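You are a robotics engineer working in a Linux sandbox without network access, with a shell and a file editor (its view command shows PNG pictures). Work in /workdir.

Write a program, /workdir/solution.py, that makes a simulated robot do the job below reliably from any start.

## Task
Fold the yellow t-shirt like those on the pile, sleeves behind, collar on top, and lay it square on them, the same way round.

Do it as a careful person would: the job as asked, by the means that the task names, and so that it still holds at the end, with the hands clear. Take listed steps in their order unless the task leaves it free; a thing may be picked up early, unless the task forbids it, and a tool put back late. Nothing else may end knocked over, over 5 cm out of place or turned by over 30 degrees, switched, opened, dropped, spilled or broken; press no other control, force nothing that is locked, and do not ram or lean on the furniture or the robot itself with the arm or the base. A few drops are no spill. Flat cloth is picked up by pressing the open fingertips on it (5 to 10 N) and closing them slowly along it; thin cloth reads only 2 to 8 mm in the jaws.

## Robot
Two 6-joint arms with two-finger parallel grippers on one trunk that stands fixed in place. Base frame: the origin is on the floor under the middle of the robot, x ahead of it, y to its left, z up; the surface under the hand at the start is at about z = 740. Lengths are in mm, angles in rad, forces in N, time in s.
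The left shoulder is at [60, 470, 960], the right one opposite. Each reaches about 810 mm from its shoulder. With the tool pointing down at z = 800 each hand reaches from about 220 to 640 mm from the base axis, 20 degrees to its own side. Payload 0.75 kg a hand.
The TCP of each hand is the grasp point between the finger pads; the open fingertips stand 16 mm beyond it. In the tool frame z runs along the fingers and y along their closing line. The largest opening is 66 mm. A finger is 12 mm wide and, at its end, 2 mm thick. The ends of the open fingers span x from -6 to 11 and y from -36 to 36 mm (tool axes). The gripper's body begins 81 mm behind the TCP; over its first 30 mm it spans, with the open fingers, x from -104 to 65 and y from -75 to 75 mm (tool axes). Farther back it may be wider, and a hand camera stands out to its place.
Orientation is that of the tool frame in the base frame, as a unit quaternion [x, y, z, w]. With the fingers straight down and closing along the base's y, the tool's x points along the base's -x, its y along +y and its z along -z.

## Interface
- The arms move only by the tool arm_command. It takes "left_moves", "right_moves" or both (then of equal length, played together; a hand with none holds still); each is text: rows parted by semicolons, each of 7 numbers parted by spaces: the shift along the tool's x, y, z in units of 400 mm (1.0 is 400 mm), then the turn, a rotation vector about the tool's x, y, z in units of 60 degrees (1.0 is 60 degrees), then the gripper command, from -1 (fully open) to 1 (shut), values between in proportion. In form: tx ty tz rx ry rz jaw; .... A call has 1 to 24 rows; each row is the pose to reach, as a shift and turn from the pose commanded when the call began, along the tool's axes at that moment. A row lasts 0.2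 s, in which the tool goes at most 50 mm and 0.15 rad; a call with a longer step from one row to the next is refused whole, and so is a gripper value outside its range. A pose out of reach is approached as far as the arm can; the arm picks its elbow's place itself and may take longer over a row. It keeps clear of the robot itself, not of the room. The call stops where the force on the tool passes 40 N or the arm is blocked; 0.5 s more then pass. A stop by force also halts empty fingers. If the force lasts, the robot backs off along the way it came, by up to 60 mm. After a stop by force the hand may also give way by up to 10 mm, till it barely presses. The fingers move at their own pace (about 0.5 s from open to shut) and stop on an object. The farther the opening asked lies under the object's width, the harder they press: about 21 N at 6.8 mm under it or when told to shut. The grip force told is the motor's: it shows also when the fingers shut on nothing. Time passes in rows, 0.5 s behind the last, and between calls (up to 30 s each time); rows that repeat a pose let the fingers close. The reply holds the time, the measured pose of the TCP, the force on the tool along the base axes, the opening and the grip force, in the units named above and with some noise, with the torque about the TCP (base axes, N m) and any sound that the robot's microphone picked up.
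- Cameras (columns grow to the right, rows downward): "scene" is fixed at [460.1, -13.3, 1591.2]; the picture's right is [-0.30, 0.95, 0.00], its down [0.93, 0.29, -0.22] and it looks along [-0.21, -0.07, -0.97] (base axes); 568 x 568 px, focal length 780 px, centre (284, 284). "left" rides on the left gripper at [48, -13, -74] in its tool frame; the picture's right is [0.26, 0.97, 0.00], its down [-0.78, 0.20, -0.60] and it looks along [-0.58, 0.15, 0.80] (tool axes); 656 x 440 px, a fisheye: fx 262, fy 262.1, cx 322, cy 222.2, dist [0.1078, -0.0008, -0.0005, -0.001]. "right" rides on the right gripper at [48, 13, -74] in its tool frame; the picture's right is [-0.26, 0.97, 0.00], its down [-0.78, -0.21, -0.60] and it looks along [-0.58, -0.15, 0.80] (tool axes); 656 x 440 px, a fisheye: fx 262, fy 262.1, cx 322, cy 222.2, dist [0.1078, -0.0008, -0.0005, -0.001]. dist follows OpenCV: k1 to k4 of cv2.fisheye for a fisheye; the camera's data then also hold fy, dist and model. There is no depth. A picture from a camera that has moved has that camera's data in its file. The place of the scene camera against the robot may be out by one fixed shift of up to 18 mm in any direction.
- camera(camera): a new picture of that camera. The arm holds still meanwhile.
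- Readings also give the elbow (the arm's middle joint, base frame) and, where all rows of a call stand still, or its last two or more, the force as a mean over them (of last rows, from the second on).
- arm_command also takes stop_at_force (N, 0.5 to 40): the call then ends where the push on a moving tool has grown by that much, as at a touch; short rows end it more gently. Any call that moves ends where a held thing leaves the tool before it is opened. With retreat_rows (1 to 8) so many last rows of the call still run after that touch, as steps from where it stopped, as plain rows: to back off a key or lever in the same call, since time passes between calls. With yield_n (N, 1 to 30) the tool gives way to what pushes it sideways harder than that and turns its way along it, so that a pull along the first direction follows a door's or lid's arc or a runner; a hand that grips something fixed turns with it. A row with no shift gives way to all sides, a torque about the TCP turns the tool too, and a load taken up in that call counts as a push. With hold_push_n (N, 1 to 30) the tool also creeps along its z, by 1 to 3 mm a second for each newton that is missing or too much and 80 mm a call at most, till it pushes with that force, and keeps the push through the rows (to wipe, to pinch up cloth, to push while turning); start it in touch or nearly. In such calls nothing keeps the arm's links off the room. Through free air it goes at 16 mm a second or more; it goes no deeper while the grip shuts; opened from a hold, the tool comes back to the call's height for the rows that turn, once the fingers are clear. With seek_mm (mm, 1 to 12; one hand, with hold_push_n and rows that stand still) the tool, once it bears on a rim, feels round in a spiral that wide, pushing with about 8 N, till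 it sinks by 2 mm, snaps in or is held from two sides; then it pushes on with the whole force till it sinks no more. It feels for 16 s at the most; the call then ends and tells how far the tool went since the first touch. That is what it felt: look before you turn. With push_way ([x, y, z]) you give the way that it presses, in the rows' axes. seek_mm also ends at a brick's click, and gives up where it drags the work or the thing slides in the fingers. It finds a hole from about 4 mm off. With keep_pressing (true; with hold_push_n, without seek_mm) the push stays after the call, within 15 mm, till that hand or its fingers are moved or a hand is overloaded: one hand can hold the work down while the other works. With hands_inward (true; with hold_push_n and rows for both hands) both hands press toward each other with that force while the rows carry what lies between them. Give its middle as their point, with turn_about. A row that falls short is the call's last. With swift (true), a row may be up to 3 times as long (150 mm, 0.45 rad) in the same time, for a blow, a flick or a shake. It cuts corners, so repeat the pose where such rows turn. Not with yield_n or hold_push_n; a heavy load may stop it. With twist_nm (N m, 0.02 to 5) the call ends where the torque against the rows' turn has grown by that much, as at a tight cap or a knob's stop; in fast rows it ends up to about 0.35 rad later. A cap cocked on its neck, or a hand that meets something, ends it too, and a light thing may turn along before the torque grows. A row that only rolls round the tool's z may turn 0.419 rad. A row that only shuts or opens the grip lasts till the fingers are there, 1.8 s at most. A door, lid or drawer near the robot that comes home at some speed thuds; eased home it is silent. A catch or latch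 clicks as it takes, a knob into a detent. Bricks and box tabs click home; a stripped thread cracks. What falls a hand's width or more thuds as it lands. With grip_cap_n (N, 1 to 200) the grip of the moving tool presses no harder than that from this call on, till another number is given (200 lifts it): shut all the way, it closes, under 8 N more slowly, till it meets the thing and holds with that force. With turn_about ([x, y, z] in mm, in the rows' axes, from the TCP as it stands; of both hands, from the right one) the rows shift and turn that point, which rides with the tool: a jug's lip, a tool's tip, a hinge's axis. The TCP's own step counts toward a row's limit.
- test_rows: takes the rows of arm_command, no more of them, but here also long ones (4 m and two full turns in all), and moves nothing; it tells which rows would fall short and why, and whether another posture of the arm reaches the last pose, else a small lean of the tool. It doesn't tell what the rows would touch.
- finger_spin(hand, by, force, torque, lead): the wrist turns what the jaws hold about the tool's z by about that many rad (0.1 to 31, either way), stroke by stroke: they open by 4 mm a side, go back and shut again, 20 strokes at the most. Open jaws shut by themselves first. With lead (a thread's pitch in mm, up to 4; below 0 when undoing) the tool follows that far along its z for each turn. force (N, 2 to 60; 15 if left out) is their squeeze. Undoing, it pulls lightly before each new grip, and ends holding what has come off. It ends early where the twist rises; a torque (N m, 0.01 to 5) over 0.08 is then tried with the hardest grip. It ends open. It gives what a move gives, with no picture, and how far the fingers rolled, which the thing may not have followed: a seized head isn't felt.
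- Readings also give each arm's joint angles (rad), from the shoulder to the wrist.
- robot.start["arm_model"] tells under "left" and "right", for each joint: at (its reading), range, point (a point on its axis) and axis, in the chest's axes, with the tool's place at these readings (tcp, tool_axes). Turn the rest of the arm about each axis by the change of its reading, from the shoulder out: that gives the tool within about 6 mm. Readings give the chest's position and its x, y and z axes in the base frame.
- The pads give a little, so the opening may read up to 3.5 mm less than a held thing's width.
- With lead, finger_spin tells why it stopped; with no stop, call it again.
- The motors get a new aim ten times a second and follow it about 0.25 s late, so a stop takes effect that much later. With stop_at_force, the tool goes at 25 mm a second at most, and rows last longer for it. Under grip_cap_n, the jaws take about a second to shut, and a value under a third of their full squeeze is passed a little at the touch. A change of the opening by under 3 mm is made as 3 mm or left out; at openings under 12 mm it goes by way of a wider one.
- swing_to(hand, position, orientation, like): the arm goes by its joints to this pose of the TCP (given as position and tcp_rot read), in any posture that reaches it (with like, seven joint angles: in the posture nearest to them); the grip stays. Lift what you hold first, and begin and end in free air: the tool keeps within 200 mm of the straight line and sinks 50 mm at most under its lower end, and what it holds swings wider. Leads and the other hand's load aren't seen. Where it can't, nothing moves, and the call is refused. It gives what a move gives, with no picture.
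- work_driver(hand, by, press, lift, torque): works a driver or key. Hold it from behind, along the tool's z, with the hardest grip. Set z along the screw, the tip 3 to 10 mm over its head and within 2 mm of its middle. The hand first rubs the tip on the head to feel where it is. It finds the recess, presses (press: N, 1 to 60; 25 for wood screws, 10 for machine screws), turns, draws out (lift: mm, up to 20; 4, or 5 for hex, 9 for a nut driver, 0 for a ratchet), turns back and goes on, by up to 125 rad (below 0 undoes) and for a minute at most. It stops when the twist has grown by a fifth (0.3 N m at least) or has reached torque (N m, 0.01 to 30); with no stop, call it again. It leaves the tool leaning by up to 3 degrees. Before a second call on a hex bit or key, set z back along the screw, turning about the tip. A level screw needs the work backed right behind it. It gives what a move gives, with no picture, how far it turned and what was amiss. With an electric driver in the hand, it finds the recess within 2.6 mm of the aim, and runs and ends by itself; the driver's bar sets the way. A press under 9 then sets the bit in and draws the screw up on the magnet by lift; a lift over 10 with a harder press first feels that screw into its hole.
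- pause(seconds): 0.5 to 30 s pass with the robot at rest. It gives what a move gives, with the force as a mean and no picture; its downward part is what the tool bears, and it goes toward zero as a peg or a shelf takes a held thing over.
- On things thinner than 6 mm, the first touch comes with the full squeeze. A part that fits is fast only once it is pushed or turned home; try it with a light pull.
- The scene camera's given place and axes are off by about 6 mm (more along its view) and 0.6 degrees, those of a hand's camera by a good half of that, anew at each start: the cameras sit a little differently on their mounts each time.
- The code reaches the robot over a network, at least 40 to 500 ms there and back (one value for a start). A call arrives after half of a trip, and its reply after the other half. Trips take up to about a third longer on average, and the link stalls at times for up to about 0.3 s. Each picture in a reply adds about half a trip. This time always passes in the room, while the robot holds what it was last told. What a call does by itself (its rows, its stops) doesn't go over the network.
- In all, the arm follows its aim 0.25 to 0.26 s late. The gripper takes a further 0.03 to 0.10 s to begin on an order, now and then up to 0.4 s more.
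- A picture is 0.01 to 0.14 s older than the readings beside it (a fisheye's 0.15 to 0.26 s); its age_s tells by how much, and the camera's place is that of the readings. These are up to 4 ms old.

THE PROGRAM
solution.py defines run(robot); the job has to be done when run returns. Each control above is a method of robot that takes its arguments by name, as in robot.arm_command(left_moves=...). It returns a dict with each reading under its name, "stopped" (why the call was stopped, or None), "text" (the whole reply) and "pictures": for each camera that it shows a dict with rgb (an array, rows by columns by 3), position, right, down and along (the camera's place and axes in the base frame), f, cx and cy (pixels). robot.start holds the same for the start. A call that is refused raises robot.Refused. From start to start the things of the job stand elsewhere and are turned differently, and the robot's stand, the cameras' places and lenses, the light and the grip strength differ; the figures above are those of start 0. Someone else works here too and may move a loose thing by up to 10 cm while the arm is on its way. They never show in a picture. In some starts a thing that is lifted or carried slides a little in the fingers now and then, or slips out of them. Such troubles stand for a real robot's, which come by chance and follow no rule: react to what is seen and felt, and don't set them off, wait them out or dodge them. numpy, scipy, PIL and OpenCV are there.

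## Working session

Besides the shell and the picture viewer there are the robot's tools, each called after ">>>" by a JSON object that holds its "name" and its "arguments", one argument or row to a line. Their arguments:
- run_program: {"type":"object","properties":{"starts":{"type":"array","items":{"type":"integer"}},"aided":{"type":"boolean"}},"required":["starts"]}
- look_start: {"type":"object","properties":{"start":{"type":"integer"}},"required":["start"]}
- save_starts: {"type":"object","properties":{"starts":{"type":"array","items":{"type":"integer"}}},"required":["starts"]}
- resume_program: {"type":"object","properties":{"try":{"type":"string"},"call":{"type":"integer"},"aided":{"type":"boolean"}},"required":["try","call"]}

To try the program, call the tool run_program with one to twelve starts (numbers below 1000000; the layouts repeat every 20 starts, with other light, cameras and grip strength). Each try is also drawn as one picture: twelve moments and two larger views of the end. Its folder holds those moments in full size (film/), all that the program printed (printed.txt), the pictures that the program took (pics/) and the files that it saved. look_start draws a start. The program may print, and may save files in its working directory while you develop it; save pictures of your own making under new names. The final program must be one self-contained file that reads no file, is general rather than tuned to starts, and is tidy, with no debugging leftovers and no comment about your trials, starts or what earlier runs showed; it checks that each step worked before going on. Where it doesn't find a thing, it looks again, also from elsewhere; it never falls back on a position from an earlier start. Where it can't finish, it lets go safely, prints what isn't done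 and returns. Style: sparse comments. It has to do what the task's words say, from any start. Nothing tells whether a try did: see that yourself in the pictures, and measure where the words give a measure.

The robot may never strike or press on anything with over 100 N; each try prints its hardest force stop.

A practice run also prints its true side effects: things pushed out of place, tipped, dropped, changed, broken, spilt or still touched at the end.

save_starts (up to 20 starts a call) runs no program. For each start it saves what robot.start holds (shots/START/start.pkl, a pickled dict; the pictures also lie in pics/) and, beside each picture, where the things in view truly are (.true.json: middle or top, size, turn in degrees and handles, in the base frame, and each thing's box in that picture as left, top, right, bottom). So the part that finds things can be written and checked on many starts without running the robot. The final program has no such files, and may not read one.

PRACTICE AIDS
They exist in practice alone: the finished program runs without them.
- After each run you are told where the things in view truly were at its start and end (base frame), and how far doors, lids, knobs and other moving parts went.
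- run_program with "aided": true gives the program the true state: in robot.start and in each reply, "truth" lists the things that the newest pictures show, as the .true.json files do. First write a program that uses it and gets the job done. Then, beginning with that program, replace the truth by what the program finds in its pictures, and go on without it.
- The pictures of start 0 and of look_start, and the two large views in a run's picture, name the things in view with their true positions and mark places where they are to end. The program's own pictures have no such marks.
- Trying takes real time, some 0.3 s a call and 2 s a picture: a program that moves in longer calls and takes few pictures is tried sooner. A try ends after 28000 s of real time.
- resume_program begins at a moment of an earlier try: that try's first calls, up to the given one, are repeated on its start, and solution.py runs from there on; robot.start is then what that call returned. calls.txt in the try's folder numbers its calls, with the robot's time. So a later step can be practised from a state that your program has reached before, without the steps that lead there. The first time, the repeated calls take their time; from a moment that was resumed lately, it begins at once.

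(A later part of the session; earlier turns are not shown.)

```bash
cd /workdir && cat src/f_hands.py src/g_pile.py
```

```text
# ---------------------------------------------------------------- handling cloth

SIGHTS = [((380, 330, 1215), 90, 20), ((300, 380, 1235), 70, 15), ((430, 300, 1135), 90, 15), ((450, 430, 1035), 90, 0), ((450, 430, 1035), 0, 0),
          ((350, 250, 920), 0, 0), ((550, 200, 920), 30, 20), ((450, 200, 985), 30, 10), ((300, 200, 1135), 30, 10), ((260, 300, 1235), 0, 10)]
TRAILS = {'left': vec((335, -100, 1325), (405, 185, 1195), (445, 355, 1030), (470, 495, 930)),
          'right': vec((290, 135, 1325), (505, -45, 1195), (640, -155, 1030), (745, -240, 930))}
CHEST = 255.0


def pinchable(h, xy):
    return xy[0] > CHEST and grip_pose(h, at(xy, TABLE)) is not None


def outermost(h, mask, tips, origin, by):
    """A point this far inside the cloth from the tip farthest from origin that the hand can pinch, or None."""
    spots = (inside(mask, tip, by) for tip in tips[np.argsort(-norm(tips - origin))])
    return next((spot for spot in spots if pinchable(h, spot)), None)


def drawn_in(h, spot, most):
    """The spot, or the nearest one toward the hand's shoulder that it can pinch, or None."""
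    spots = (spot - back * polar(heading(h, spot)) for back in np.arange(0.0, most + 1, 6.0))
    return next((spot for spot in spots if pinchable(h, spot)), None)


def within_reach(h, tip):
    p = tip - TIP * at(polar(heading(h, tip)), 0.0)
    return tip[0] >= CHEST - 25 and norm(leaned(h, p, aim(heading(h, tip)))[0] - p) < 1.0


class Hands(Arms):
    def __init__(self, robot):
        super().__init__(robot)
        self.facing = {}

    def calibrate(self):
        views = []
        for (x, y, z), yaw, tilt in SIGHTS:
            self.must({h: (vec(x, y * SIDE[h], z), aim(-yaw * SIDE[h], tilt), SHUT) for h in HANDS}, rest=1)
            views += [self.view(h) for h in HANDS]
        self.error, self.edges, miss = calibrate(views)
        log('edges', self.edges.round(), np.degrees(np.percentile(miss, [50, 90])).round(2), len(miss))  #dev

    def survey(self, right=-130.0, left=300.0):
        """Pictures of the table from the free hands, which stand at these y."""
        y, views = {'left': left, 'right': right}, []
        hands = [h for h in HANDS if h not in self.facing]
        for x, z, tilt in (({'left': 270, 'right': 250}, {'left': 1190, 'right': 1150}, -3), (dict.fromkeys(HANDS, 270), dict.fromkeys(HANDS, 1235), 22)):
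            self.must({h: (vec(x[h], y[h], z[h]), aim(0, tilt), SHUT) for h in hands}, step=49, rest=1)
            views += [self.view(h) for h in hands]
        return views

    def rise(self, h):
        """Lift a hand that was left low down."""
        x, y, z = self.wish[h][0]
        if z < TABLE + 120:
            self.must({h: (vec(max(x, CHEST), y, TABLE + 150),)})

    def together(self, way, **options):
        self.must({h: [point[h] for point in way] for h in way[0]}, **options)

    def pinch(self, spots, opening=34.0, level=TABLE, thick=None):
        """spots: for each hand a place and the bearing that the pinched ridge should have (or None, or an orientation).

        thick: the hand that has to catch several layers.
        """
        ways, tips, give, jaw = {}, {}, {}, jaw_for(opening)
        mark(*[xy for xy, _ in spots.values() if xy is not None])  #dev
        for h, (xy, facing) in spots.items():
            r = facing if isinstance(facing, Rot) else grip_pose(h, at(xy, level), facing)
            if r is None:
                raise Trouble('a place on the cloth is out of reach')
            # The soft joints give more, and let the tips creep outward, the farther the arm reaches.
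            give[h] = (norm(xy - shoulder(h)[:2]) / 500) ** 1.4
            tips[h] = at(xy - 8 * polar(heading(h, xy)), level)
            ways[h] = [(tips[h] + 130 * UP, r, jaw), (tips[h] + 30 * UP,)]
        for h in HANDS:
            if h not in spots and h not in self.facing:
                ways[h] = [(vec(280, 440 * SIDE[h], 1190), aim(0, 10)), ()]
        self.must(ways)
        self.facing.update({h: bearing(self.wish[h][1].apply((0, 1, 0))) - 90 for h in spots})
        hands, more = list(spots), 0.0

        def pressed(h, depth):
            return tips[h] - depth * UP - at(0.15 * max(depth, 0) * polar(heading(h, tips[h])), 0.0)

        for last in (False, True):
            done = self.go({h: [(pressed(h, depth), None, jaw) for depth in (-16, -5, 4 * give[h], 8 * give[h], 11 * give[h] + min(more, 0))] for h in hands}, rest=1)
            if done:
                say(self, 'down')  #dev
                force = {h: max(self.now[h + '_contact_force'][2], 0.7 * norm(self.now[h + '_contact_force'])) for h in hands}
                deeper = {h: np.clip(min(16 - force[h], 9) * give[h], -3.0, 14.0) + more for h in hands}
                done = self.go({h: [(pressed(h, 11 * give[h] + deeper[h] * part - ease * min(give[h], 1)), None, jaw + (SHUT - jaw) * share) for part, ease, share in
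                                    ((0.5, 0, 0), (1, 0, 0), (1, -1.5, 0), (1, -3, 0.35), (1, -1.5, 0.7), (1, 0, 1), (1, 1.5, 1), (1, 3, 1))] for h in hands})
                say(self, 'pinched')  #dev
            hands, more = [h for h in hands if not done or self.width(h) < (4.3 if h == thick else 1.7)], 4.0 if done else -5.0
            if last or not hands:
                break
            self.must({h: [(tips[h] + up * UP, None, jaw_for(max(14, self.width(h)))) for up in (2, 2, 30)] + [(None, None, jaw)] for h in hands})
        self.check_hold()

    def check_hold(self):
        if not all(self.holds(h) for h in self.facing):
            raise Trouble('the fingers hold nothing')

    def release(self, hands, opening=24.0):
        self.must({h: [(self.wish[h][0] + dz * UP, None, jaw_for(opening)) for dz in (0, 2, 40, 130)] for h in hands})
        for h in hands:
            self.facing.pop(h, None)

    def let_go(self):
        """Put down whatever is held, in the middle of the table, and bring both hands to rest."""
        keeper = next((h for h in self.facing if self.holds(h)), None)
        for h in sorted(HANDS, key=lambda h: h == keeper):
            if h == keeper:
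                high, low = vec(420, 80, 1290), vec(420, 80 + 60 * SIDE[h], TABLE + 90)
                self.go({h: [(at(self.wish[h][0], 1100), aim(-45 * SIDE[h], 10)), (high,), (low,)]})
            x, y, z = self.wish[h][0]
            self.go({h: [(None, None, jaw_for(45 if h == keeper else 24)), (), (vec(x, y, max(z + 40, TABLE + 220)),)]})
            self.rest(h, vec(300, 400 * SIDE[h], 1150), aim(0, 10))
        self.facing = {}

    def span(self):
        return norm(self.tip('left') - self.tip('right'))

    def trail(self, h, lead=None):
        """Let the cloth hang free from one hand, then draw it out over the table, with what lay at the bearing lead in front."""
        top, *way = TRAILS[h]
        facing = -45.0 * SIDE[h] if lead is None else self.facing[h] + bearing(way[-1] - top) - lead
        self.facing[h] = np.clip(wrap(facing + 35 * SIDE[h]), -115, 115) - 35 * SIDE[h]
        self.must({h: [((self.wish[h][0] + top) / 2 + 80 * UP, aim(self.facing[h])), (top,)]}, rest=2)
        say(self, 'hangs')  #dev
        self.check_hold()
        self.must({h: [(point,) for point in way]})
        self.check_hold()

    def lay(self, end, angle, toward, depth, span=None):
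        """Hang the cloth between both hands and draw it flat toward the robot (-1) or away from it (1).

        The right hand ends at end, the left one at the bearing angle from it. Without span, the hands part till the cloth is taut.
        """
        turn = wrap(angle - bearing(self.tip('left') - self.tip('right')))
        r = {h: aim(np.clip(wrap(self.facing[h] + turn + 45 * SIDE[h]), -100, 100) - 45 * SIDE[h]) for h in HANDS}

        def place(h, back, up, span):
            return at(end - back * toward * polar(angle - 90) + (h == 'left') * span * polar(angle), TABLE + up)

        def pair(back, up, span):
            return {h: (place(h, min(back, room[h], min(room.values()) + 60), up, span), r[h]) for h in HANDS}

        slack, top, full = min(self.span(), span or 520.0), depth + 35, depth + 50
        room = {h: next((back for back in np.arange(full, 200, -5.0) if within_reach(h, place(h, back, top, span or 560.0))), 200.0) for h in HANDS}
        hang = pair(full, top, slack)
        self.together([{h: (self.wish[h][0] + 70 * UP,) for h in HANDS},
                       {h: (at((self.wish[h][0] + hang[h][0]) / 2, TABLE + 0.85 * depth), r[h]) for h in HANDS}, hang])
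        if span is None:
            span, pull = slack, 0.0
            while span < 560 and pull < 13:
                span += 30
                self.must(pair(full, top, span))
                pull = (self.lag('left') - self.lag('right'))[:2] @ polar(angle)
                log('   span', round(span), 'lag', round(pull), self.width('left'), self.width('right'))  #dev
            span -= 1.5 * max(pull, 0.0)
        low = min(top, room['right'] + 5)
        down = [pair(full, top, span)] * 3 + [pair(full, low, span), pair(full - 110, low - 110, span)]
        # A flap that stays up in the first hanging is left lying by the second lift.
        first = down + [pair(100, 85, span)] * 2 + down[:2:-1] if toward < 0 else []
        self.together(first + down + [pair(40, 24, span), pair(12, 12, span), pair(0, 8, span - 18)])
        say(self, f'laid {span:.0f} room {list(room.values())}')  #dev
        self.check_hold()
        self.release(HANDS)


# ---------------------------------------------------------------- the pile

PILE_HALF = vec(122.0, 107.0)
PILE_TOP = TABLE + 41
SQUARE = vec((1, 1), (1, -1), (-1, -1), (-1, 1))


class Pile(Pose):
    """Its middle and the bearing of its collar. Its sides are numbered by the quarter turns from that to their inward normal."""

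    def corners(self, margin=0.0):
        return np.array([self.place(*corner) for corner in SQUARE * (PILE_HALF + margin)])

    def solid(self):
        return np.array([at(corner, z) for corner in self.corners(14.0) for z in (TABLE, PILE_TOP + 4)])

    def beside(self, side, offset, gap):
        return Pose(self.place(8.0, 0.0), self.angle + 90 * side).place(-PILE_HALF[side % 2] - gap, offset)

    def pushed(self, side, offset, slant, length):
        """Where a push on a side leaves the pile; it turns by how far the push passes its middle."""
        turn = -np.degrees((offset + PILE_HALF[side % 2] * slant) * length / 98.0 ** 2)
        chord = length * np.sinc(turn / 360)
        return Pile(Pose(self.middle, self.angle + 90 * side + turn / 2).place(chord, chord * slant), self.angle + turn)


def find_pile(views):
    mask, printed = from_above(views, PILE_TOP - 10)
    for part in blobs(mask, 30000):
        middle, angle, length, width = rectangle(part)
        if 208 < length < 250 and 190 < width < 235 and part.sum() * CELL ** 2 > 0.88 * length * width and (part & printed).sum() > 80:
            # The print lies toward the end away from the collar.
            collar = bearing(middle - GRID[part & printed].mean(0))
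            return fit_pile(mask, Pile(middle, collar + wrap(angle - collar, 90.0)))[0]
    return None


def fit_pile(mask, guess):
    """The pile near guess whose edges follow the mask's rim best, and the share of them that does."""
    field, edge = Field(mask, CORNER, CELL), along(SQUARE * (PILE_HALF - (9, 3)), 8.0)
    edge = edge[(np.abs(edge) < PILE_HALF - 30).any(1)]

    def misses(x):
        return field(x[:2] + edge @ frame(x[2]))

    fits = [optimize.least_squares(misses, vec(*guess.place(*shift), guess.angle + turn), loss='cauchy', f_scale=5.0, x_scale=(2, 2, 1))
            for shift in (vec(0, 0), *(30 * SQUARE)) for turn in (-15, 0, 15)]
    best = min(fits, key=lambda fit: fit.cost)
    return Pile(best.x[:2], guess.angle + wrap(best.x[2] - guess.angle, 90.0)), (np.abs(best.fun) < 12).mean()


def push_cost(pile, push, edges, shirt):
    """What speaks against a push, in mm. shirt: gives the distance from the shirt."""
    side, offset, slant, length = push
    cost = 14 + 0.03 * length + 20 * slant ** 2 + 0.3 * over(np.abs(offset + 115 * slant), 50)
    for share in (0.0, 0.5, 1.0):
        lies = pile.pushed(side, offset, slant, share * length)
        tips = lies.beside(side, offset, 6 if share == 0.5 else 32)
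        arm, (x, y) = tips - shoulder('right')[:2], lies.middle.T
        reach = 590 + 45 * over((arm * polar(lies.angle + 90 * side)).sum(-1) / norm(arm), 0)
        cost += 3 * (over(norm(arm), reach) + over(210, norm(arm)) + over(CHEST, tips[:, 0]) + over(45, shirt(tips)))
        if share:
            cost += 3 * (over(max(edges[0] + 125, 385), x) + over(x, 505) + over(edges[3] + 125, y))
            cost += sum(over(20, shirt(lies.place(*p))) for p in along(SQUARE * PILE_HALF, 76.34))
    return np.where(length > 0, cost, 0.0)


def plan_push(pile, wrong, edges, shirt, rng):
    """The first of up to three pushes after which the pile lies least wrong, by a random search."""
    n = 12000
    low, high = vec(-55, -0.35, -200)[:, None], vec(55, 0.35, 380)[:, None]
    sides, numbers = rng.integers(4, size=(3, n)), rng.uniform(low, high, (3, 3, n))
    for spread in (0.2, 0.15, 0.1, 0.07, 0.04, 0.02, 0.01):
        lies, cost, lengths = pile, 0.0, np.maximum(numbers[:, 2], vec(15, 0, 0)[:, None])
        pushes = [(sides[k], *numbers[k, :2], lengths[k]) for k in range(3)]
        for push in pushes:
            cost = cost + push_cost(lies, push, edges, shirt)
            lies = lies.pushed(*push)
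        cost += wrong(lies) + over(40, lengths[0]) * lengths[1:].any(0)
        best = np.argsort(cost)[:n // 30]
        sides, numbers = (np.tile(a[..., best], 30) for a in (sides, numbers))
        numbers[..., len(best):] += spread * (high - low) * rng.normal(size=(3, 3, n - len(best)))
        numbers = np.clip(numbers, low, high)
    log('   plan', [np.round([v[best[0]] for v in p], 2).tolist() for p in pushes if p[3][best[0]]], round(cost[best[0]]))  #dev
    return [values[best[0]] for values in pushes[0]]


def push_way(pile, side, offset, slant, length):
    """The way of the right hand's open fingertips for a push."""
    steps = [(0, 36, 150), (0, 32, 8), *((share, 6, 12) for share in np.linspace(0, 1, 7)), (1, 26, 16), (1, 34, 150)]
    lies = [pile.pushed(side, offset, slant, share * length) for share, _, _ in steps]
    points = [(at(lie.beside(side, offset, gap), TABLE + up), lie.angle + 90 * side) for lie, (_, gap, up) in zip(lies, steps)]
    back = abs(wrap(points[5][1] - heading('right', points[5][0]))) > 90
    for lean in (14, 8, 2, -4):
        way = [(p, aim(angle + 180, -lean) if back else aim(angle, lean), OPEN) for p, angle in points]
        if all(reaches('right', p - r.apply(TIP * UP), r.apply(UP)) and p[0] - 230 * r.apply(UP)[0] > 212 for p, r, _ in way[1:-1]):
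            break
    return way


class Table(Hands):
    """Keeps track of the pile, and slides it."""

    def __init__(self, robot):
        super().__init__(robot)
        self.pile = self.home = None
        self.pushed = self.loaded = False

    def find_pile(self):
        for y in (-300, -130, -480, 0):
            self.note_pile(find_pile(self.survey(y)))
            if self.pile:
                log('pile', self.pile.middle.round(), round(self.pile.angle))  #dev
                return
        raise Trouble('the pile is not to be seen')

    def note_pile(self, pile):
        """Until the robot has pushed it, the pile belongs wherever it is found."""
        self.pile = pile
        if not self.pushed:
            self.home = pile

    def follow_pile(self, views):
        pile = find_pile(views)
        if pile and 30 < norm(pile.middle - self.pile.middle) < 160:
            log('PILE MOVED', pile.middle.round(), round(pile.angle))  #dev
            self.note_pile(pile)

    def see_pile(self, expected):
        """Measure the pile from above it (with the shirt on it, the outline of both); returns the pictures."""
        for y in (min(expected.middle[1] - 30, -130), expected.middle[1] + 100):
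            views = self.survey(y)
            mask, _ = from_above(views, PILE_TOP + (10 if self.loaded else -10))
            pile, fit = fit_pile(mask, expected)
            record(self, 'pile', views, mask, PILE_TOP - 10 + 20 * self.loaded)  #dev
            mark(pile.corners())  #dev
            say(self, f'pile {pile.middle.round()} {pile.angle:.0f} fit {fit:.2f} expected {expected.middle.round()} {expected.angle:.0f}')  #dev
            say_pile(self)  #dev
            pile = pile if fit > 0.5 else find_pile(views)
            if pile:
                self.note_pile(pile)
                return views
        raise Trouble('the pile is not to be seen')

    def slide_pile(self, wrong, shirt=None):
        """Push the pile until wrong(pile), in mm, is small, keeping clear of the mask shirt."""
        gap = (lambda pts: 999.0) if shirt is None else Field(shirt, CORNER, CELL)
        for attempt in range(8):
            if wrong(self.pile) < 14 + attempt:
                return
            push = plan_push(self.pile, wrong, self.edges, gap, np.random.default_rng(attempt))
            way, expected, self.pushed = push_way(self.pile, *push), self.pile, True
            if self.go({'right': way[:2]}, step=49):
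                expected = self.pile.pushed(*push)
                self.go({'right': way[2:]}, step=28)
            self.rise('right')
            self.see_pile(expected)
        if wrong(self.pile) > 28:
            raise Trouble('the pile does not slide to its place')

    def return_pile(self):
        self.slide_pile(lambda pile: 0.7 * np.hypot(norm(pile.middle - self.home.middle), 1.2 * wrap(pile.angle - self.home.angle)))
```

```bash
cd /workdir && cat src/h_job.py
```

```text
# ---------------------------------------------------------------- the job

HEM_CORNER, SEAM, CUFF = vec(171.0, 0.0), vec(150.0, 398.0), vec(265.0, 331.0)
RING_TO_FOLD = 82.0
PATIENCE = 2400.0


class Sight:
    """The cloth on a level, as a survey shows it."""

    def __init__(self, views, z, mask, printed):
        self.views, self.z, self.mask, self.printed = views, z, mask, printed & mask

    def neck(self, toward):
        """The ring's pose, the collar's middle and the shading about them, if both show whole; else None."""
        ring, share = find_ring(self.printed, toward)
        if share < 0.88:
            log(f'   ring share {share:.2f}')  #dev
            return None
        shade = shading(self.views, ring, self.z)
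        collar, contrast = find_collar(shade)
        log(f'   ring {ring.middle.round()} {ring.angle:.0f} share {share:.2f} collar {collar.round()} {contrast:.3f}')  #dev
        sleeve_on_front(shade)  #dev
        return (ring, ring.place(*collar), shade) if contrast > 0.02 else None

    def along(self, pose, asides):
        return np.array([extent(self.mask, pose.place(0, aside), pose.angle) for aside in asides]).T

    def across(self, pose, aheads):
        return np.array([extent(self.mask, pose.place(ahead, 0), pose.angle + 90) for ahead in aheads]).T


class Shirt:
    """The shirt, taken as lying flat but for one fold."""

    def __init__(self, sight):
        self.mask, self.field, self.area = sight.mask, Field(sight.mask, CORNER, CELL), sight.mask.sum() * CELL ** 2
        self.lie, self.misfit = fit_lie(sight.mask, sight.printed)
        shows = (sight.printed & (norm(GRID - self.lie.place(PRINT)) < 80)).sum() > 50
        self.face_up = shows == (self.lie.depth(PRINT) > 0)
        # Turns own points to the wearer's left and right side.
        self.left, self.right = (vec(side if self.face_up else -side, 1) for side in (1, -1))
        mark(self.lie.place(OUTLINE))  #dev
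        log('   lie', self.lie.numbers.round(), f'misfit {self.misfit:.3f} shows {shows} up {self.face_up}')  #dev

    def for_hand(self, h, own, spot, most):
        """The spot, moved by up to most so that the hand reaches it; None if it can't, or would take a second layer there."""
        main, flap = SHIRT(self.lie.layers(self.lie.place(own)))
        if self.misfit > 0.25 or (flap if self.lie.depth(own) > 0 else main) < 12 and abs(self.lie.depth(own)) > 50:
            return None
        spot = drawn_in(h, spot, most)
        return spot if spot is not None and self.field(spot) < -4 else None

    def corner(self, h, own, most=18):
        """Where a hand can take a corner of the hem or of a sleeve, or None."""
        spot = self.lie.place(own)
        pts = GRID[self.mask & (norm(GRID - spot) < 50)]
        if len(pts) == 0:
            return None
        outward = unit(spot - self.lie.place(own - (65 * np.sign(own[0]), -70 if own[1] < 100 else 6)))
        return self.for_hand(h, own, inside(self.mask, pts[np.argmax(pts @ outward)], 17.0), most)

    def left_side(self):
        """Spots on the front of the wearer's left side, at the hem for the left hand and at the shoulder for the right, or None."""
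        seam, deep = SEAM * self.left, GRID[self.field.d < -12]
        left = self.corner('left', HEM_CORNER * self.left, 12)
        right = self.for_hand('right', seam, deep[np.argmin(norm(deep - locate(self.lie, self.field, seam)))], 36)
        if self.misfit > 0.15 or left is None or right is None or self.face_up == (self.lie.depth(seam) < -50):
            return None
        line = left - right
        return {'left': (left, bearing(line)), 'right': (right, bearing(line))} if norm(line) > 300 and 15 < bearing(line) < 165 else None

    def hanging_point(self):
        """A hand, a corner to hang the shirt from and the bearing from it to the neck if that is known; None in a heap.

        From the wearer's right cuff in the right hand, the shirt comes down with its left side ready to be taken.
        From the left cuff in the left hand, it comes down with that right cuff free.
        """
        choices = [(h, self.corner(h, CUFF * side), bearing(self.lie.place((CUFF + (-17, 10)) * side) - self.lie.place(CUFF * side)))
                   for h, side in (('right', self.right), ('left', self.left), ('left', self.right), ('right', self.left))]
        if self.area > 60e3:
            tips = rim(self.mask, 6.0)
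            a, b = tips[list(np.unravel_index(np.argmax(norm(tips - tips[:, None])), (len(tips),) * 2))]
            apex = inside(self.mask, tips[np.argmax(np.abs((tips - a) @ polar(bearing(b - a) + 90)))], 17.0)
            choices += [(h, drawn_in(h, apex, 6), None) for h in HANDS]
        return next((choice for choice in choices if choice[1] is not None), None)


def within(values, low, high):
    return np.all((values > np.asarray(low)) & (values < np.asarray(high)))


def clear_front(sight):
    """The ring of a shirt that lies face up, its collar to the right and no sleeve on its front; else None."""
    neck = sight.neck(-90.0)
    return neck[0] if neck and (sight.across(neck[0], [22])[0] < -174 or not sleeve_on_front(neck[2])) else None


def middle_line(sight, ring):
    """Where to pinch the line that halves the shirt, if it lies open."""
    line = Pose(ring.place(-RING_TO_FOLD, 0), ring.angle)
    line.angle = shoulders_bearing(sight.mask, line) - 1.6
    hem, top = sight.along(line, (-110, 0, 110))
    line.middle = line.place((hem[1] + top[1]) / 2 + 11.5, 0)
    (near, near_sleeve), (far, far_sleeve) = sight.across(line, (0, 105))
    log(f'   flat? {line.angle:.0f} ring {ring.angle:.0f} across {near:.0f} {far:.0f} sleeves {near_sleeve:.0f} {far_sleeve:.0f} hem {hem.round()} top {top.round()}')  #dev
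    if not (abs(line.angle + 90) < 20 and within(vec(-near, far, far - near), (130, 130, 295), (190, 185, 358)) and near_sleeve < -125 and far_sleeve > 215
            and within(top - hem, (400, 435, 410), 472) and within(top, 180, 245)):
        return None
    left, right = drawn_in('left', line.place(0, min(far, 175) - 24), 12), line.place(0, max(near, -175) + 24)
    if left is None or not pinchable('right', right):
        return None
    # The left hand faces a little outward, which keeps its wrist off the right one.
    return {'left': (left, line.angle + 75), 'right': (right, aim(line.angle + 90, -10))}


def packet_fault(views, pile):
    """By how many mm the shirt on the pile misses what is asked of it; 0 if it is neat. The last view is from straight above."""
    z = PILE_TOP + 32
    neck = Sight(views[-1:], z, *from_above(views[-1:], z)).neck(pile.angle)
    outline = [pile.own(GRID[part]) for part in blobs(from_above(views, PILE_TOP + 14)[0]) if norm(GRID[part] - pile.middle).min() < 50]
    if neck is None or not outline:
        return 99.0
    ring, collar = pile.own(neck[0].middle), pile.own(neck[1])
    log(f'   packet: ring {ring.round()} {wrap(neck[0].angle - pile.angle):.0f} collar {collar.round()} box {outline[0].min(0).round()} {outline[0].max(0).round()}')  #dev
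    return max(*over(np.abs(ring - (-33, 0)), (18, 14)), *over(np.abs(collar - (100, 0)), (18, 16)),
               over(abs(wrap(neck[0].angle - pile.angle)), 10), *over(np.abs(outline[0]).max(0), PILE_HALF + 11))


def in_the_way(pile):
    return over(pile.corners()[..., 1].max(0), -215) + 0.1 * np.abs(pile.angle + 30)


def out_of_reach(pile):
    """How far the pile lies from where both hands get to its right side."""
    corner = pile.place(-98, -80)
    return over(norm(corner - shoulder('left')[:2]), 670) + over(270, corner[..., 0]) + 0.5 * over(pile.middle[..., 0], 420) + over(np.abs(pile.angle + 45), 12)


class Job(Table):
    def __init__(self, robot):
        super().__init__(robot)
        self.halvings, self.layings, self.neat = 0, 0, False

    def look(self, z=TABLE + 4):
        """The shirt on the table."""
        for right, left in ((-130, 300), (-350, 450), (-30, 200)):
            views = self.survey(right, left)
            self.follow_pile(views)
            mask, printed = from_above(views, z, self.pile.solid())
            parts = blobs(mask, 5000)
            if parts:
                tag = 'trail' if self.facing else 'half' if z > TABLE + 5 else 'open'  #dev
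                record(self, tag, views, parts[0], z)  #dev
                say(self, f'look {len(RECORDS) - 1} {tag} area {parts[0].sum() * 9e-3:.0f}')  #dev
                return Sight(views, z, parts[0], printed)
        raise Trouble('the shirt is not to be seen')

    def out_of_time(self):
        """A shirt that is on the pile is only taken off while there is time to fold it anew."""
        return self.now['clock'] > PATIENCE - 600 * self.loaded

    # ------------------------------------------------------------ opening the shirt out

    def take_anywhere(self, mask):
        """Pinch the rim of a heap with the left hand, or else with the right one; returns the hand."""
        for h in HANDS:
            spot = outermost(h, mask, rim(mask), GRID[mask].mean(0), 24.0)
            if spot is not None:
                self.pinch({h: (spot, None)}, 50.0)
                return h
        raise Trouble('the shirt is out of reach')

    def stretch(self, shirt):
        """Hang the shirt from a corner, take its lowest point too and lay it down stretched between them."""
        h, corner, lead = shirt.hanging_point() or (self.take_anywhere(shirt.mask), None, None)
        for last in (False, False, True):
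            if corner is not None:
                self.pinch({h: (corner, None)})
            self.trail(h, lead)
            mask = self.look().mask
            hand, tips = self.tip(h)[:2], rim(mask, 4.0)
            behind = (hand - tips) @ unit(TRAILS[h][-1, :2] - TRAILS[h][0, :2])
            spots = {k: outermost(k, mask, tips[behind > behind.max() - 60], hand, 19.0) for k in HANDS}
            one_layer = corner is not None and self.width(h) < 3.6
            log('   trail', h, round(behind.max()), spots, one_layer)  #dev
            if spots[OTHER[h]] is not None and (last or one_layer and behind.max() > 300):
                self.pinch({OTHER[h]: (spots[OTHER[h]], None)})
                return self.lay(vec(655, -205), 99, 1, 330)
            self.must({h: (at(TRAILS[h][-1], TABLE + 70),)})
            self.release([h], 45.0)
            h = 'right' if spots['left'] is None else 'left'
            corner, lead = spots[h], None
            if corner is None:
                return

    def open_out(self):
        """Work on the shirt until it lies ready for folding; returns where to pinch it."""
        lays = 0
        while not self.out_of_time():
            self.slide_pile(in_the_way)
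            sight = self.look()
            ring = clear_front(sight)
            line = ring and middle_line(sight, ring)
            if line:
                return line
            stop_if_late(self)  #dev
            shirt = Shirt(sight)
            spots = shirt.left_side() if lays < 2 else None
            if spots:
                lays += 1
                self.pinch(spots)
                self.lay(vec(276, -105), 89, -1, 415, 402)
            else:
                lays = 0
                self.stretch(shirt)
        raise Trouble('the shirt does not open out')

    # ------------------------------------------------------------ folding

    def halve(self, line):
        """Lift the shirt by its middle line and drape it on the table, the hem's half under the collar's."""
        self.pinch(line)
        span, turn = self.span() + 14, 45 - bearing(self.tip('left') - self.tip('right'))
        fold = Pose(vec(288, 160), -45.0)

        def pose(ahead, up, less=0):
            return {h: (at(fold.place(ahead, (h == 'left') * (span - less)), TABLE + up), Rot.from_euler('z', turn, degrees=True) * self.wish[h][1]) for h in HANDS}

        self.together([{h: (self.wish[h][0] + (0, 22 * SIDE[h], 70),) for h in HANDS}, pose(150, 275), pose(302, 290), pose(302, 250),
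                       pose(52, 30), pose(12, 14), pose(0, 10, 14)], step=40, rest=1)
        say(self, 'halved')  #dev
        self.check_hold()
        self.release(HANDS)
        self.halvings += 1

    def measure_half(self, slack):
        """The halved shirt's outline, its middle with the bearing of its collar, and its length."""
        sight = self.look(TABLE + 8)
        neck = sight.neck(-45.0)
        if neck is None:
            raise Trouble('the halved shirt does not show its collar and print')
        ring, collar, asides = neck[0].middle, neck[1], np.linspace(-100.0, 100.0, 9)
        axis = Pose((ring + collar) / 2, bearing(collar - ring))
        skew = -np.degrees(np.polyfit(asides, sight.along(axis, asides)[0], 1)[0]) - 2
        axis.angle += skew / 2
        (back, front), sides = sight.along(axis, asides), np.abs(sight.across(axis, (-115, -45, 30)))
        lengths, hem = front - back, front[4] - axis.own(collar)[0]
        fault = max(2 * (abs(skew) - 5.5), np.ptp(back) - 18, lengths.max() - 254, 212 - lengths.min(), np.ptp(lengths) - 26, hem - 31, 122 - sides.min(), sides.max() - 290,
                    abs(axis.own(ring)[0] - back[4] - RING_TO_FOLD - 3) - 15, abs(axis.angle + 45) - 25)
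        log(f'   half? {axis.angle:.0f} skew {skew:.1f} back {back[::2].round()} lengths {lengths[::2].round()} hem {hem:.0f} sides {sides.round().tolist()} fault {fault:.0f}')  #dev
        if fault > slack:
            raise Trouble('the shirt is not halved evenly')
        return sight.mask, Pose(axis.place((back.mean() + front[4]) / 2, 0), axis.angle), front[4] - back.mean()

    def fold_sides(self, half, length):
        """Hang the halved shirt from its right side's fold line and lay it on the pile so that both sides come under it."""
        line = {'left': (22 - length / 2, -103.0), 'right': (182 - length / 2, -97.0)}
        r = {'left': aim(0, 25), 'right': aim(180, 22)}
        # At the collar's end the pinch has to catch the hem's half too.
        self.pinch({h: (half.place(*line[h]), Rot.from_euler('z', half.angle, degrees=True) * r[h]) for h in HANDS}, 50.0, thick='right')
        ahead = {h: half.own(self.tip(h)[:2])[0] - 5 * SIDE[h] + 3 for h in HANDS}

        def over_pile(aside, up):
            return {h: (at(self.pile.place(ahead[h], aside - 3 * SIDE[h]), PILE_TOP + up), Rot.from_euler('z', self.pile.angle, degrees=True) * r[h]) for h in HANDS}

        self.together([{h: (at(self.wish[h][0][:2] + aside * polar(half.angle + 90), z),) for h in HANDS} for aside, z in ((20, TABLE + 80), (120, PILE_TOP + 330))]
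                      + [over_pile(-53, 365)], rest=3)
        say(self, f'hang {np.round([over_pile(-53, 365)[h][0] for h in HANDS]).tolist()}')  #dev
        self.check_hold()
        self.loaded = True
        self.together([over_pile(155, 157)], step=35, rest=1)
        say(self, f'turn {np.round([over_pile(155, 157)[h][0] for h in HANDS]).tolist()}')  #dev
        self.together([over_pile(*p) for p in ((100, 167), (32, 129), (-51, 50), (-89, 24))], step=30, rest=1)
        say(self, f'laid {np.round([over_pile(-89, 24)[h][0] for h in HANDS]).tolist()}')  #dev
        self.release(HANDS)
        self.layings += 1

    def check_packet(self, slack):
        """Look at the shirt on the pile; each further laying is judged a little more mildly."""
        pile = self.pile
        views = self.survey(min(pile.middle[1] - 30, -130))
        self.must({'right': (at(pile.middle + 45 * polar(-30), 1120), aim(150))}, step=49, rest=1)
        views.append(self.view('right'))
        self.must({'right': (vec(330, pile.middle[1], 1150), aim(0))}, step=49)
        mask = from_above(views, PILE_TOP + 10)[0]
        self.pile = fit_pile(mask, pile)[0]
        record(self, 'packet', views, mask, PILE_TOP + 14, pile=(pile.middle, pile.angle))  #dev
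        mark(self.pile.corners())  #dev
        say(self, f'packet {self.pile.middle.round()} {self.pile.angle:.0f} before {pile.middle.round()} {pile.angle:.0f}')  #dev
        say_pile(self)  #dev
        fault = packet_fault(views, self.pile if slack else pile)
        log(f'   FAULT {fault:.0f}')  #dev
        self.neat = fault < slack + 2 * self.layings
        if not self.neat:
            raise Trouble('the shirt does not lie neatly on the pile')

    def take_off(self):
        """Lift a badly laid shirt off the pile and put it down beside it."""
        beside = blobs(from_above(self.survey(), TABLE + 4, self.pile.solid())[0], 9000)
        if beside:
            self.take_anywhere(beside[0])
        else:
            spot = self.pile.place(-40, 20)
            self.pinch({'left' if pinchable('left', spot) else 'right': (spot, None)}, 50.0, PILE_TOP + 14)
        self.let_go()
        self.loaded = False
        self.see_pile(self.pile)

    def fold_onto_pile(self):
        if not self.neat:
            if self.loaded:
                stop_if_late(self, -100)  #dev
                self.take_off()
            self.halve(self.open_out())
            mask = self.measure_half(min(self.halvings, 6) - 1)[0]
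            self.see_pile(self.pile)
            self.slide_pile(out_of_reach, mask)
            self.fold_sides(*self.measure_half(12)[1:])
            self.check_packet(0)
        self.return_pile()
        self.check_packet(8)

    def manage(self, step, tries):
        """Run a step; after trouble, let go and begin it again. Returns whether it worked."""
        for _ in range(tries):
            try:
                step()
                return True
            except (Trouble, self.robot.Refused) as trouble:
                print('Trouble:', trouble)
                log('TROUBLE', trouble)  #dev
                self.let_go()
                if str(trouble) == 'late':  #dev
                    break  #dev
            if self.out_of_time():
                break
        return False


def run(robot):
    job = Job(robot)
    if not (job.manage(job.calibrate, 2) and job.manage(job.find_pile, 2)):
        print('Not done: the pile was not found, so the shirt is not folded.')
    elif job.manage(job.fold_onto_pile, 20):
        print('Done: the shirt lies folded on the pile.')
    else:
        print('Not done: the shirt does not lie neatly folded on the pile.')
        if not job.manage(job.return_pile, 3):
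            print('Not done: the pile is not back in its place.')
```

```bash
cd /workdir && cat dev.py build.py && cat hstat.py h2.py h3.py fin.py
```

```text
import time, pickle
T0 = time.time()
KNOWN = {'arm_model', 'stopped', 'text', 'truth', 'pictures', 'clock', 'chest position', 'chest axes'} | {h + k for h in HANDS for k in ('_position', '_tcp_rot', '_contact_force', '_mean force', '_moment', '_grip_width', '_grip_force', '_joint angles', '_elbow', " joints allow a turn about the tool's z of")}
np.set_printoptions(linewidth=200, suppress=True, legacy='1.25')
RECORDS = []


def log(*a):
    with open('log.txt', 'a') as f:
        print(*a, file=f)


def note_sent(g):
    with open('sent.pkl', 'ab') as f:
        pickle.dump((g.now['clock'], {h: (p, r.as_quat()) for h, (p, r) in g.sent.items()}, dict(g.jaw)), f)


def note_reply(g):
    odd = {k: v for k, v in g.now.items() if k not in KNOWN and v and k != 'stops so far'}
    if odd or g.now['stopped']:
        log('   ODD', str(g.now['stopped'])[:90], str(odd)[:200])
        if g.now['stopped']:
            say(g, 'stop')
            log('      joints', g.now['left_joint angles'], g.now['right_joint angles'], g.now['left_moment'], g.now['right_moment'])


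def truth_of(g, name='yellow t-shirt'):
    return [t for t in g.now.get('truth', []) if t['name'] == name]


def say(g, tag=''):
    s = f"[{g.now['clock']:.1f} {time.time()-T0:.0f}s] {tag}"
    for h in HANDS:
        f = g.now.get(h + '_mean force', g.now[h + '_contact_force'])
        s += f" | {h[0]} {np.round(g.tip(h)).astype(int)} d{np.round(-g.lag(h)).astype(int)} F{np.round(f).astype(int)} w{g.width(h)}"
    log(s)
    for t in truth_of(g):
        log('     own', np.array(t['own_corners']).astype(int).tolist(), 'neck', np.array(t['neck']).astype(int).tolist(), 'open', t['lies_open'], 'top', t['top_z'])


def record(g, tag, views, mask, z=744.0, **extra):
    acc, n = np.zeros((*GRID.shape[:2], 3), np.float32), np.zeros(GRID.shape[:2], np.float32)
    for v in views:
        px = np.float32(v.pixel(np.dstack([GRID, np.full(GRID.shape[:2], z)])))
        w = cv2.remap(np.float32(v.clear), px, None, cv2.INTER_LINEAR) / (1 + (norm(GRID - v.at[:2]) / 300) ** 8)
        acc += cv2.remap(v.rgb, px, None, cv2.INTER_LINEAR) * w[..., None]
        n += w
    RECORDS.append(dict(tag=tag, clock=g.now['clock'], mask=mask, rgb=np.uint8(acc / (n[..., None] + 1e-12)), truth=g.now.get('truth', []),
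                        views=[{k: x for k, x in v.__dict__.items() if k not in ("cloth", "clear", "shown")} for v in views], error=g.error, marks=[], **extra))
    flush()


def mark(*pts):
    if RECORDS:
        RECORDS[-1]['marks'] += [np.array(p) for p in pts]
        flush()


def flush():
    with open(f'rec{len(RECORDS) - 1:03d}.pkl', 'wb') as f:
        pickle.dump(RECORDS[-1], f)


def variant():
    import os
    for k in range(99):
        try:
            os.mkdir(f'/workdir/v/claim{k}')
            return k
        except FileExistsError:
            pass


LATE = 380


def late(g):
    return g.now['clock'] > LATE


def stop_if_late(g, more=0):
    if g.now['clock'] > LATE + more:
        raise Trouble('late')


def say_pile(g):
    T = sorted(SEEN.get('pile', []), key=lambda t: -t['centre'][2])
    if T:
        top = Pose(vec(*T[0]['centre'][:2]), wrap(T[0]['yaw'] + 90))
        log('      true pile', top.middle, round(top.angle), 'lower', top.own(vec(*T[-1]['centre'][:2])).round(), round(wrap(T[-1]['yaw'] - T[0]['yaw'])))
        for t in SEEN.get('shirt', []):
            log('      on pile: corners', top.own(np.array(t['corners'])[:, :2]).round().astype(int).tolist(), 'own', top.own(np.array(t['own_corners'])[:, :2]).round().astype(int).tolist(), 'neck', top.own(vec(*t['neck'][:2])).round(), 'top', t['top_z']) if g.loaded else None
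    SEEN.clear()


SEEN = {}


def view(self, h):
    reply = self.robot.camera(camera=h)
    for key, name in (('pile', 'folded yellow t-shirt'), ('shirt', 'yellow t-shirt')):
        found = [t for t in reply.get('truth', []) if t['name'] == name]
        if found:
            SEEN[key] = found
    return View(reply['pictures'][h], h, self.read(h)).correct(self.error[h])


Arms.view = view
import sys,glob,re
# build.py final | build.py dev [exp file]
parts=[open(f).read() for f in sorted(glob.glob('/workdir/src/[a-z]_*.py'))]
s=''.join(parts)
if sys.argv[1]=='final':
    s=''.join(l for l in s.splitlines(True) if not l.rstrip().endswith('#dev'))
else:
    s+=open('/workdir/dev.py').read()
    for f in sys.argv[2:]: s+=open(f).read()
open('/workdir/solution.py','w').write(s)
print(len(s.splitlines()),'lines')
import sys,re
from tools import *
import recs
nums=lambda x:[float(v) for v in re.findall(r'-?\d+\.?\d*',x)]
def fold_edge(mask,ang):
    pts=rim(mask,3.0); c=GRID[mask].mean(0)
    for _ in range(3):
        o=Pose(c,ang).own(pts); s=(np.abs(o[:,1])<115)&(o[:,0]<0)
        k,b=np.polyfit(o[s,1],o[s,0],1); ang=ang-np.degrees(np.arctan(k))
    o=Pose(c,ang).own(pts); s=(np.abs(o[:,1])<115)&(o[:,0]<0)
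    return Pose(Pose(c,ang).place(o[s,0].mean()-1.5,0),ang), np.polyfit(o[s,1],o[s,0],2)[0]*115**2
def cases(runs):
  for run in runs:
    for d in sorted(glob.glob(f'runs/{run}_*'),key=lambda d:int(d.split('start')[-1])):
        if not os.path.exists(d+'/log.txt'): continue
        L=open(d+'/log.txt').read().splitlines()
        T=[i for i,l in enumerate(L) if '] halved |' in l]
        if not T: continue
        R=recs.load(d)
        for i in T:
            t=nums(L[i])[0]
            pre=[k for k,r in enumerate(R) if r['clock']<t]; post=[k for k,r in enumerate(R) if r['clock']>t]
            if not pre or not post: continue
            pin=[l for l in L[:i] if '] pinched |' in l][-1]
            yield d,pre[-1],R[pre[-1]],R[post[0]],pin,L[i]
if __name__=='__main__':
  for d,k,a,b,pin,end in cases(sys.argv[1:]):
    ta,tb=[[t for t in r['truth'] if t['name']=='yellow t-shirt'] for r in (a,b)]
    if not ta or not tb: continue
    ta,tb=ta[0],tb[0]
    l,r=[vec(*nums(s)[:2]) for s in pin.split('|')[1:3]]; w=[nums(s)[-1] for s in pin.split('|')[1:3]]
    line=Pose((l+r)/2,bearing(l-r)-90)
    H=line.own(np.array(ta['own_corners'])[:2,:2]); H=H[np.argsort(H[:,1])]; N=line.own(vec(*ta['neck'][:2]))
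    f,sag=fold_edge(b['mask'],-45)
    H2=f.own(np.array(tb['own_corners'])[:2,:2]); H2=H2[np.argsort(H2[:,1])]; N2=f.own(vec(*tb['neck'][:2]))
    m=H2[:,1].mean()
    print(f"{d[5:].replace('_start','.')}:{k:<2} span {norm(l-r):.0f} w{w} Hn {H[0].round()} Hf {H[1].round()} N {N.round()} -> ang {f.angle:.0f} sag {sag:.0f} Hn {(H2[0]-(0,m)).round()} Hf {(H2[1]-(0,m)).round()} N {(N2-(0,m)).round()}".replace('.]',']').replace('. ',' '))
from hstat import *
def fit_part(field,sel,guess):
    pts=OUTLINE[sel]-MIDDLE
    def m(x): return field(Pose(x[:2],x[2]).place(pts[:,1],pts[:,0]))
    r=optimize.least_squares(m,vec(*guess.middle,guess.angle),loss='soft_l1',f_scale=3.0,x_scale=(3,3,1))
    return Pose(r.x[:2],r.x[2]),np.abs(r.fun).mean()
rows=[]
for d,k,a,b,pin,end in cases(sys.argv[1:]):
    tb=[t for t in b['truth'] if t['name']=='yellow t-shirt'][0]
    l,r=a['marks'][-2:]
    line=Pose((l+r)/2,bearing(l-r)-90)
    F=Field(a['mask'],CORNER,CELL); u,v=OUTLINE.T
    up,e1=fit_part(F,(v>380)&(np.abs(u)<145),line)
    al,e2=fit_part(F,((v>380)&(np.abs(u)<145))|((v<2)&(u>-110))|((u>150)&(v<250)),line)
    lo,e3=fit_part(F,((v<2)&(u>-110))|((u>150)&(v<250)),line)
    f,sag=fold_edge(b['mask'],-45)
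    V=views_of(b); S=Sight(V,748,*from_above(V,748)); S.mask=b['mask']; S.printed&=b['mask']
    n=S.neck(-45.)
    if n is None: print(d,'no neck'); continue
    sk=wrap(bearing(n[1]-n[0].middle)-f.angle); rs=wrap(n[0].angle-f.angle)
    H2=f.own(np.array(tb['own_corners'])[:2,:2]); H2=H2[np.argsort(H2[:,1])]; N2=f.own(vec(*tb['neck'][:2])); m=H2[:,1].mean()
    ring=f.own(n[0].middle); col=f.own(n[1]); ax=Pose(f.place(0,ring[1]),f.angle)
    ends=S.across(ax,[20])[:,0]
    row=[wrap(p.angle-line.angle) for p in (up,al,lo)]+[line.own(p.middle)[0] for p in (up,al,lo)]+[sk,rs,N2[1]-m,N2[1]-ring[1],H2[0,0]-H2[1,0],N2[0]]
    rows.append(row)
    print(f"{d[5:].replace('_start','.')}:{k:<2}",'ang up/all/low',np.round(row[:3],1),'shift',np.round(row[3:6]),'e',np.round([e1,e2,e3],1),'| skew %.1f ring %.1f Nlat %.0f N-ring %.0f hemskew %.0f N %.0f'%tuple(row[6:]),'ring',ring[0].round(),'col',col[0].round(),'front',S.along(ax,(-95,0,95))[1].round(),'ends',ends.round())
R=np.array(rows); print(np.corrcoef(R.T)[:6,6:].round(2))
from hstat import *
import tools
tools.log=lambda *a:print(*a) if 'flat' in a[0] or 'half' in a[0] else None
class J(Job):
    def __init__(s,S): s.S=S
    def look(s,z): return s.S
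for d,k,a,b,pin,end in cases(sys.argv[1:]):
    print(d,k)
    V=views_of(a); S=Sight(V,744,a['mask'],from_above(V,744)[1]); ring=clear_front(S); r=ring and middle_line(S,ring)
    print('    ->',r and [r[h][0].round() for h in HANDS],[m.round() for m in a['marks'][-2:]])
    V=views_of(b); S=Sight(V,748,b['mask'],from_above(V,748)[1])
    try: J(S).measure_half(0)
    except Trouble as e: print('    ',e)
import sys
from tools import *
import recs
from ends import top,rect_on
# fin.py RUN [starts]: half fold, packet on pile right after laying, and at the end (top views, pile frame)
run=sys.argv[1]; want=sys.argv[2].split(',') if len(sys.argv)>2 else None
ims=[]
def only(r,k): 
    r=dict(r); r['views']=r['views'][k:]; return r
for d in sorted(glob.glob(f'runs/{run}_*'),key=lambda d:int(d.split('start')[-1])):
    n=d.split('start')[-1]
    if want and n not in want: continue
    R=recs.load(d); tags=[r['tag'] for r in R]
    P=[i for i,t in enumerate(tags) if t=='packet']
    firsts=[i for i in P if tags[i-1]=='half']
    for i in firsts:
        h=i-1; c=GRID[R[h]['mask']].mean(0)
        nxt=[k for k in P if k>i and k not in firsts and not any(i<f<k for f in firsts)]
        row=[top(R[h],c,-45,748,half=260,s=1.25*260/175),rect_on(top(only(R[i],-1),*R[i]['pile'],810))]
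        row.append(rect_on(top(only(R[nxt[-1]],-1),*R[nxt[-1]]['pile'],810)) if nxt else row[1]*0)
        cv2.putText(row[0],f'{n}:{h}',(3,15),0,0.5,(255,255,0),1); ims+=row
recs.sheet(ims,6 if len(ims)>3 else 3)
```

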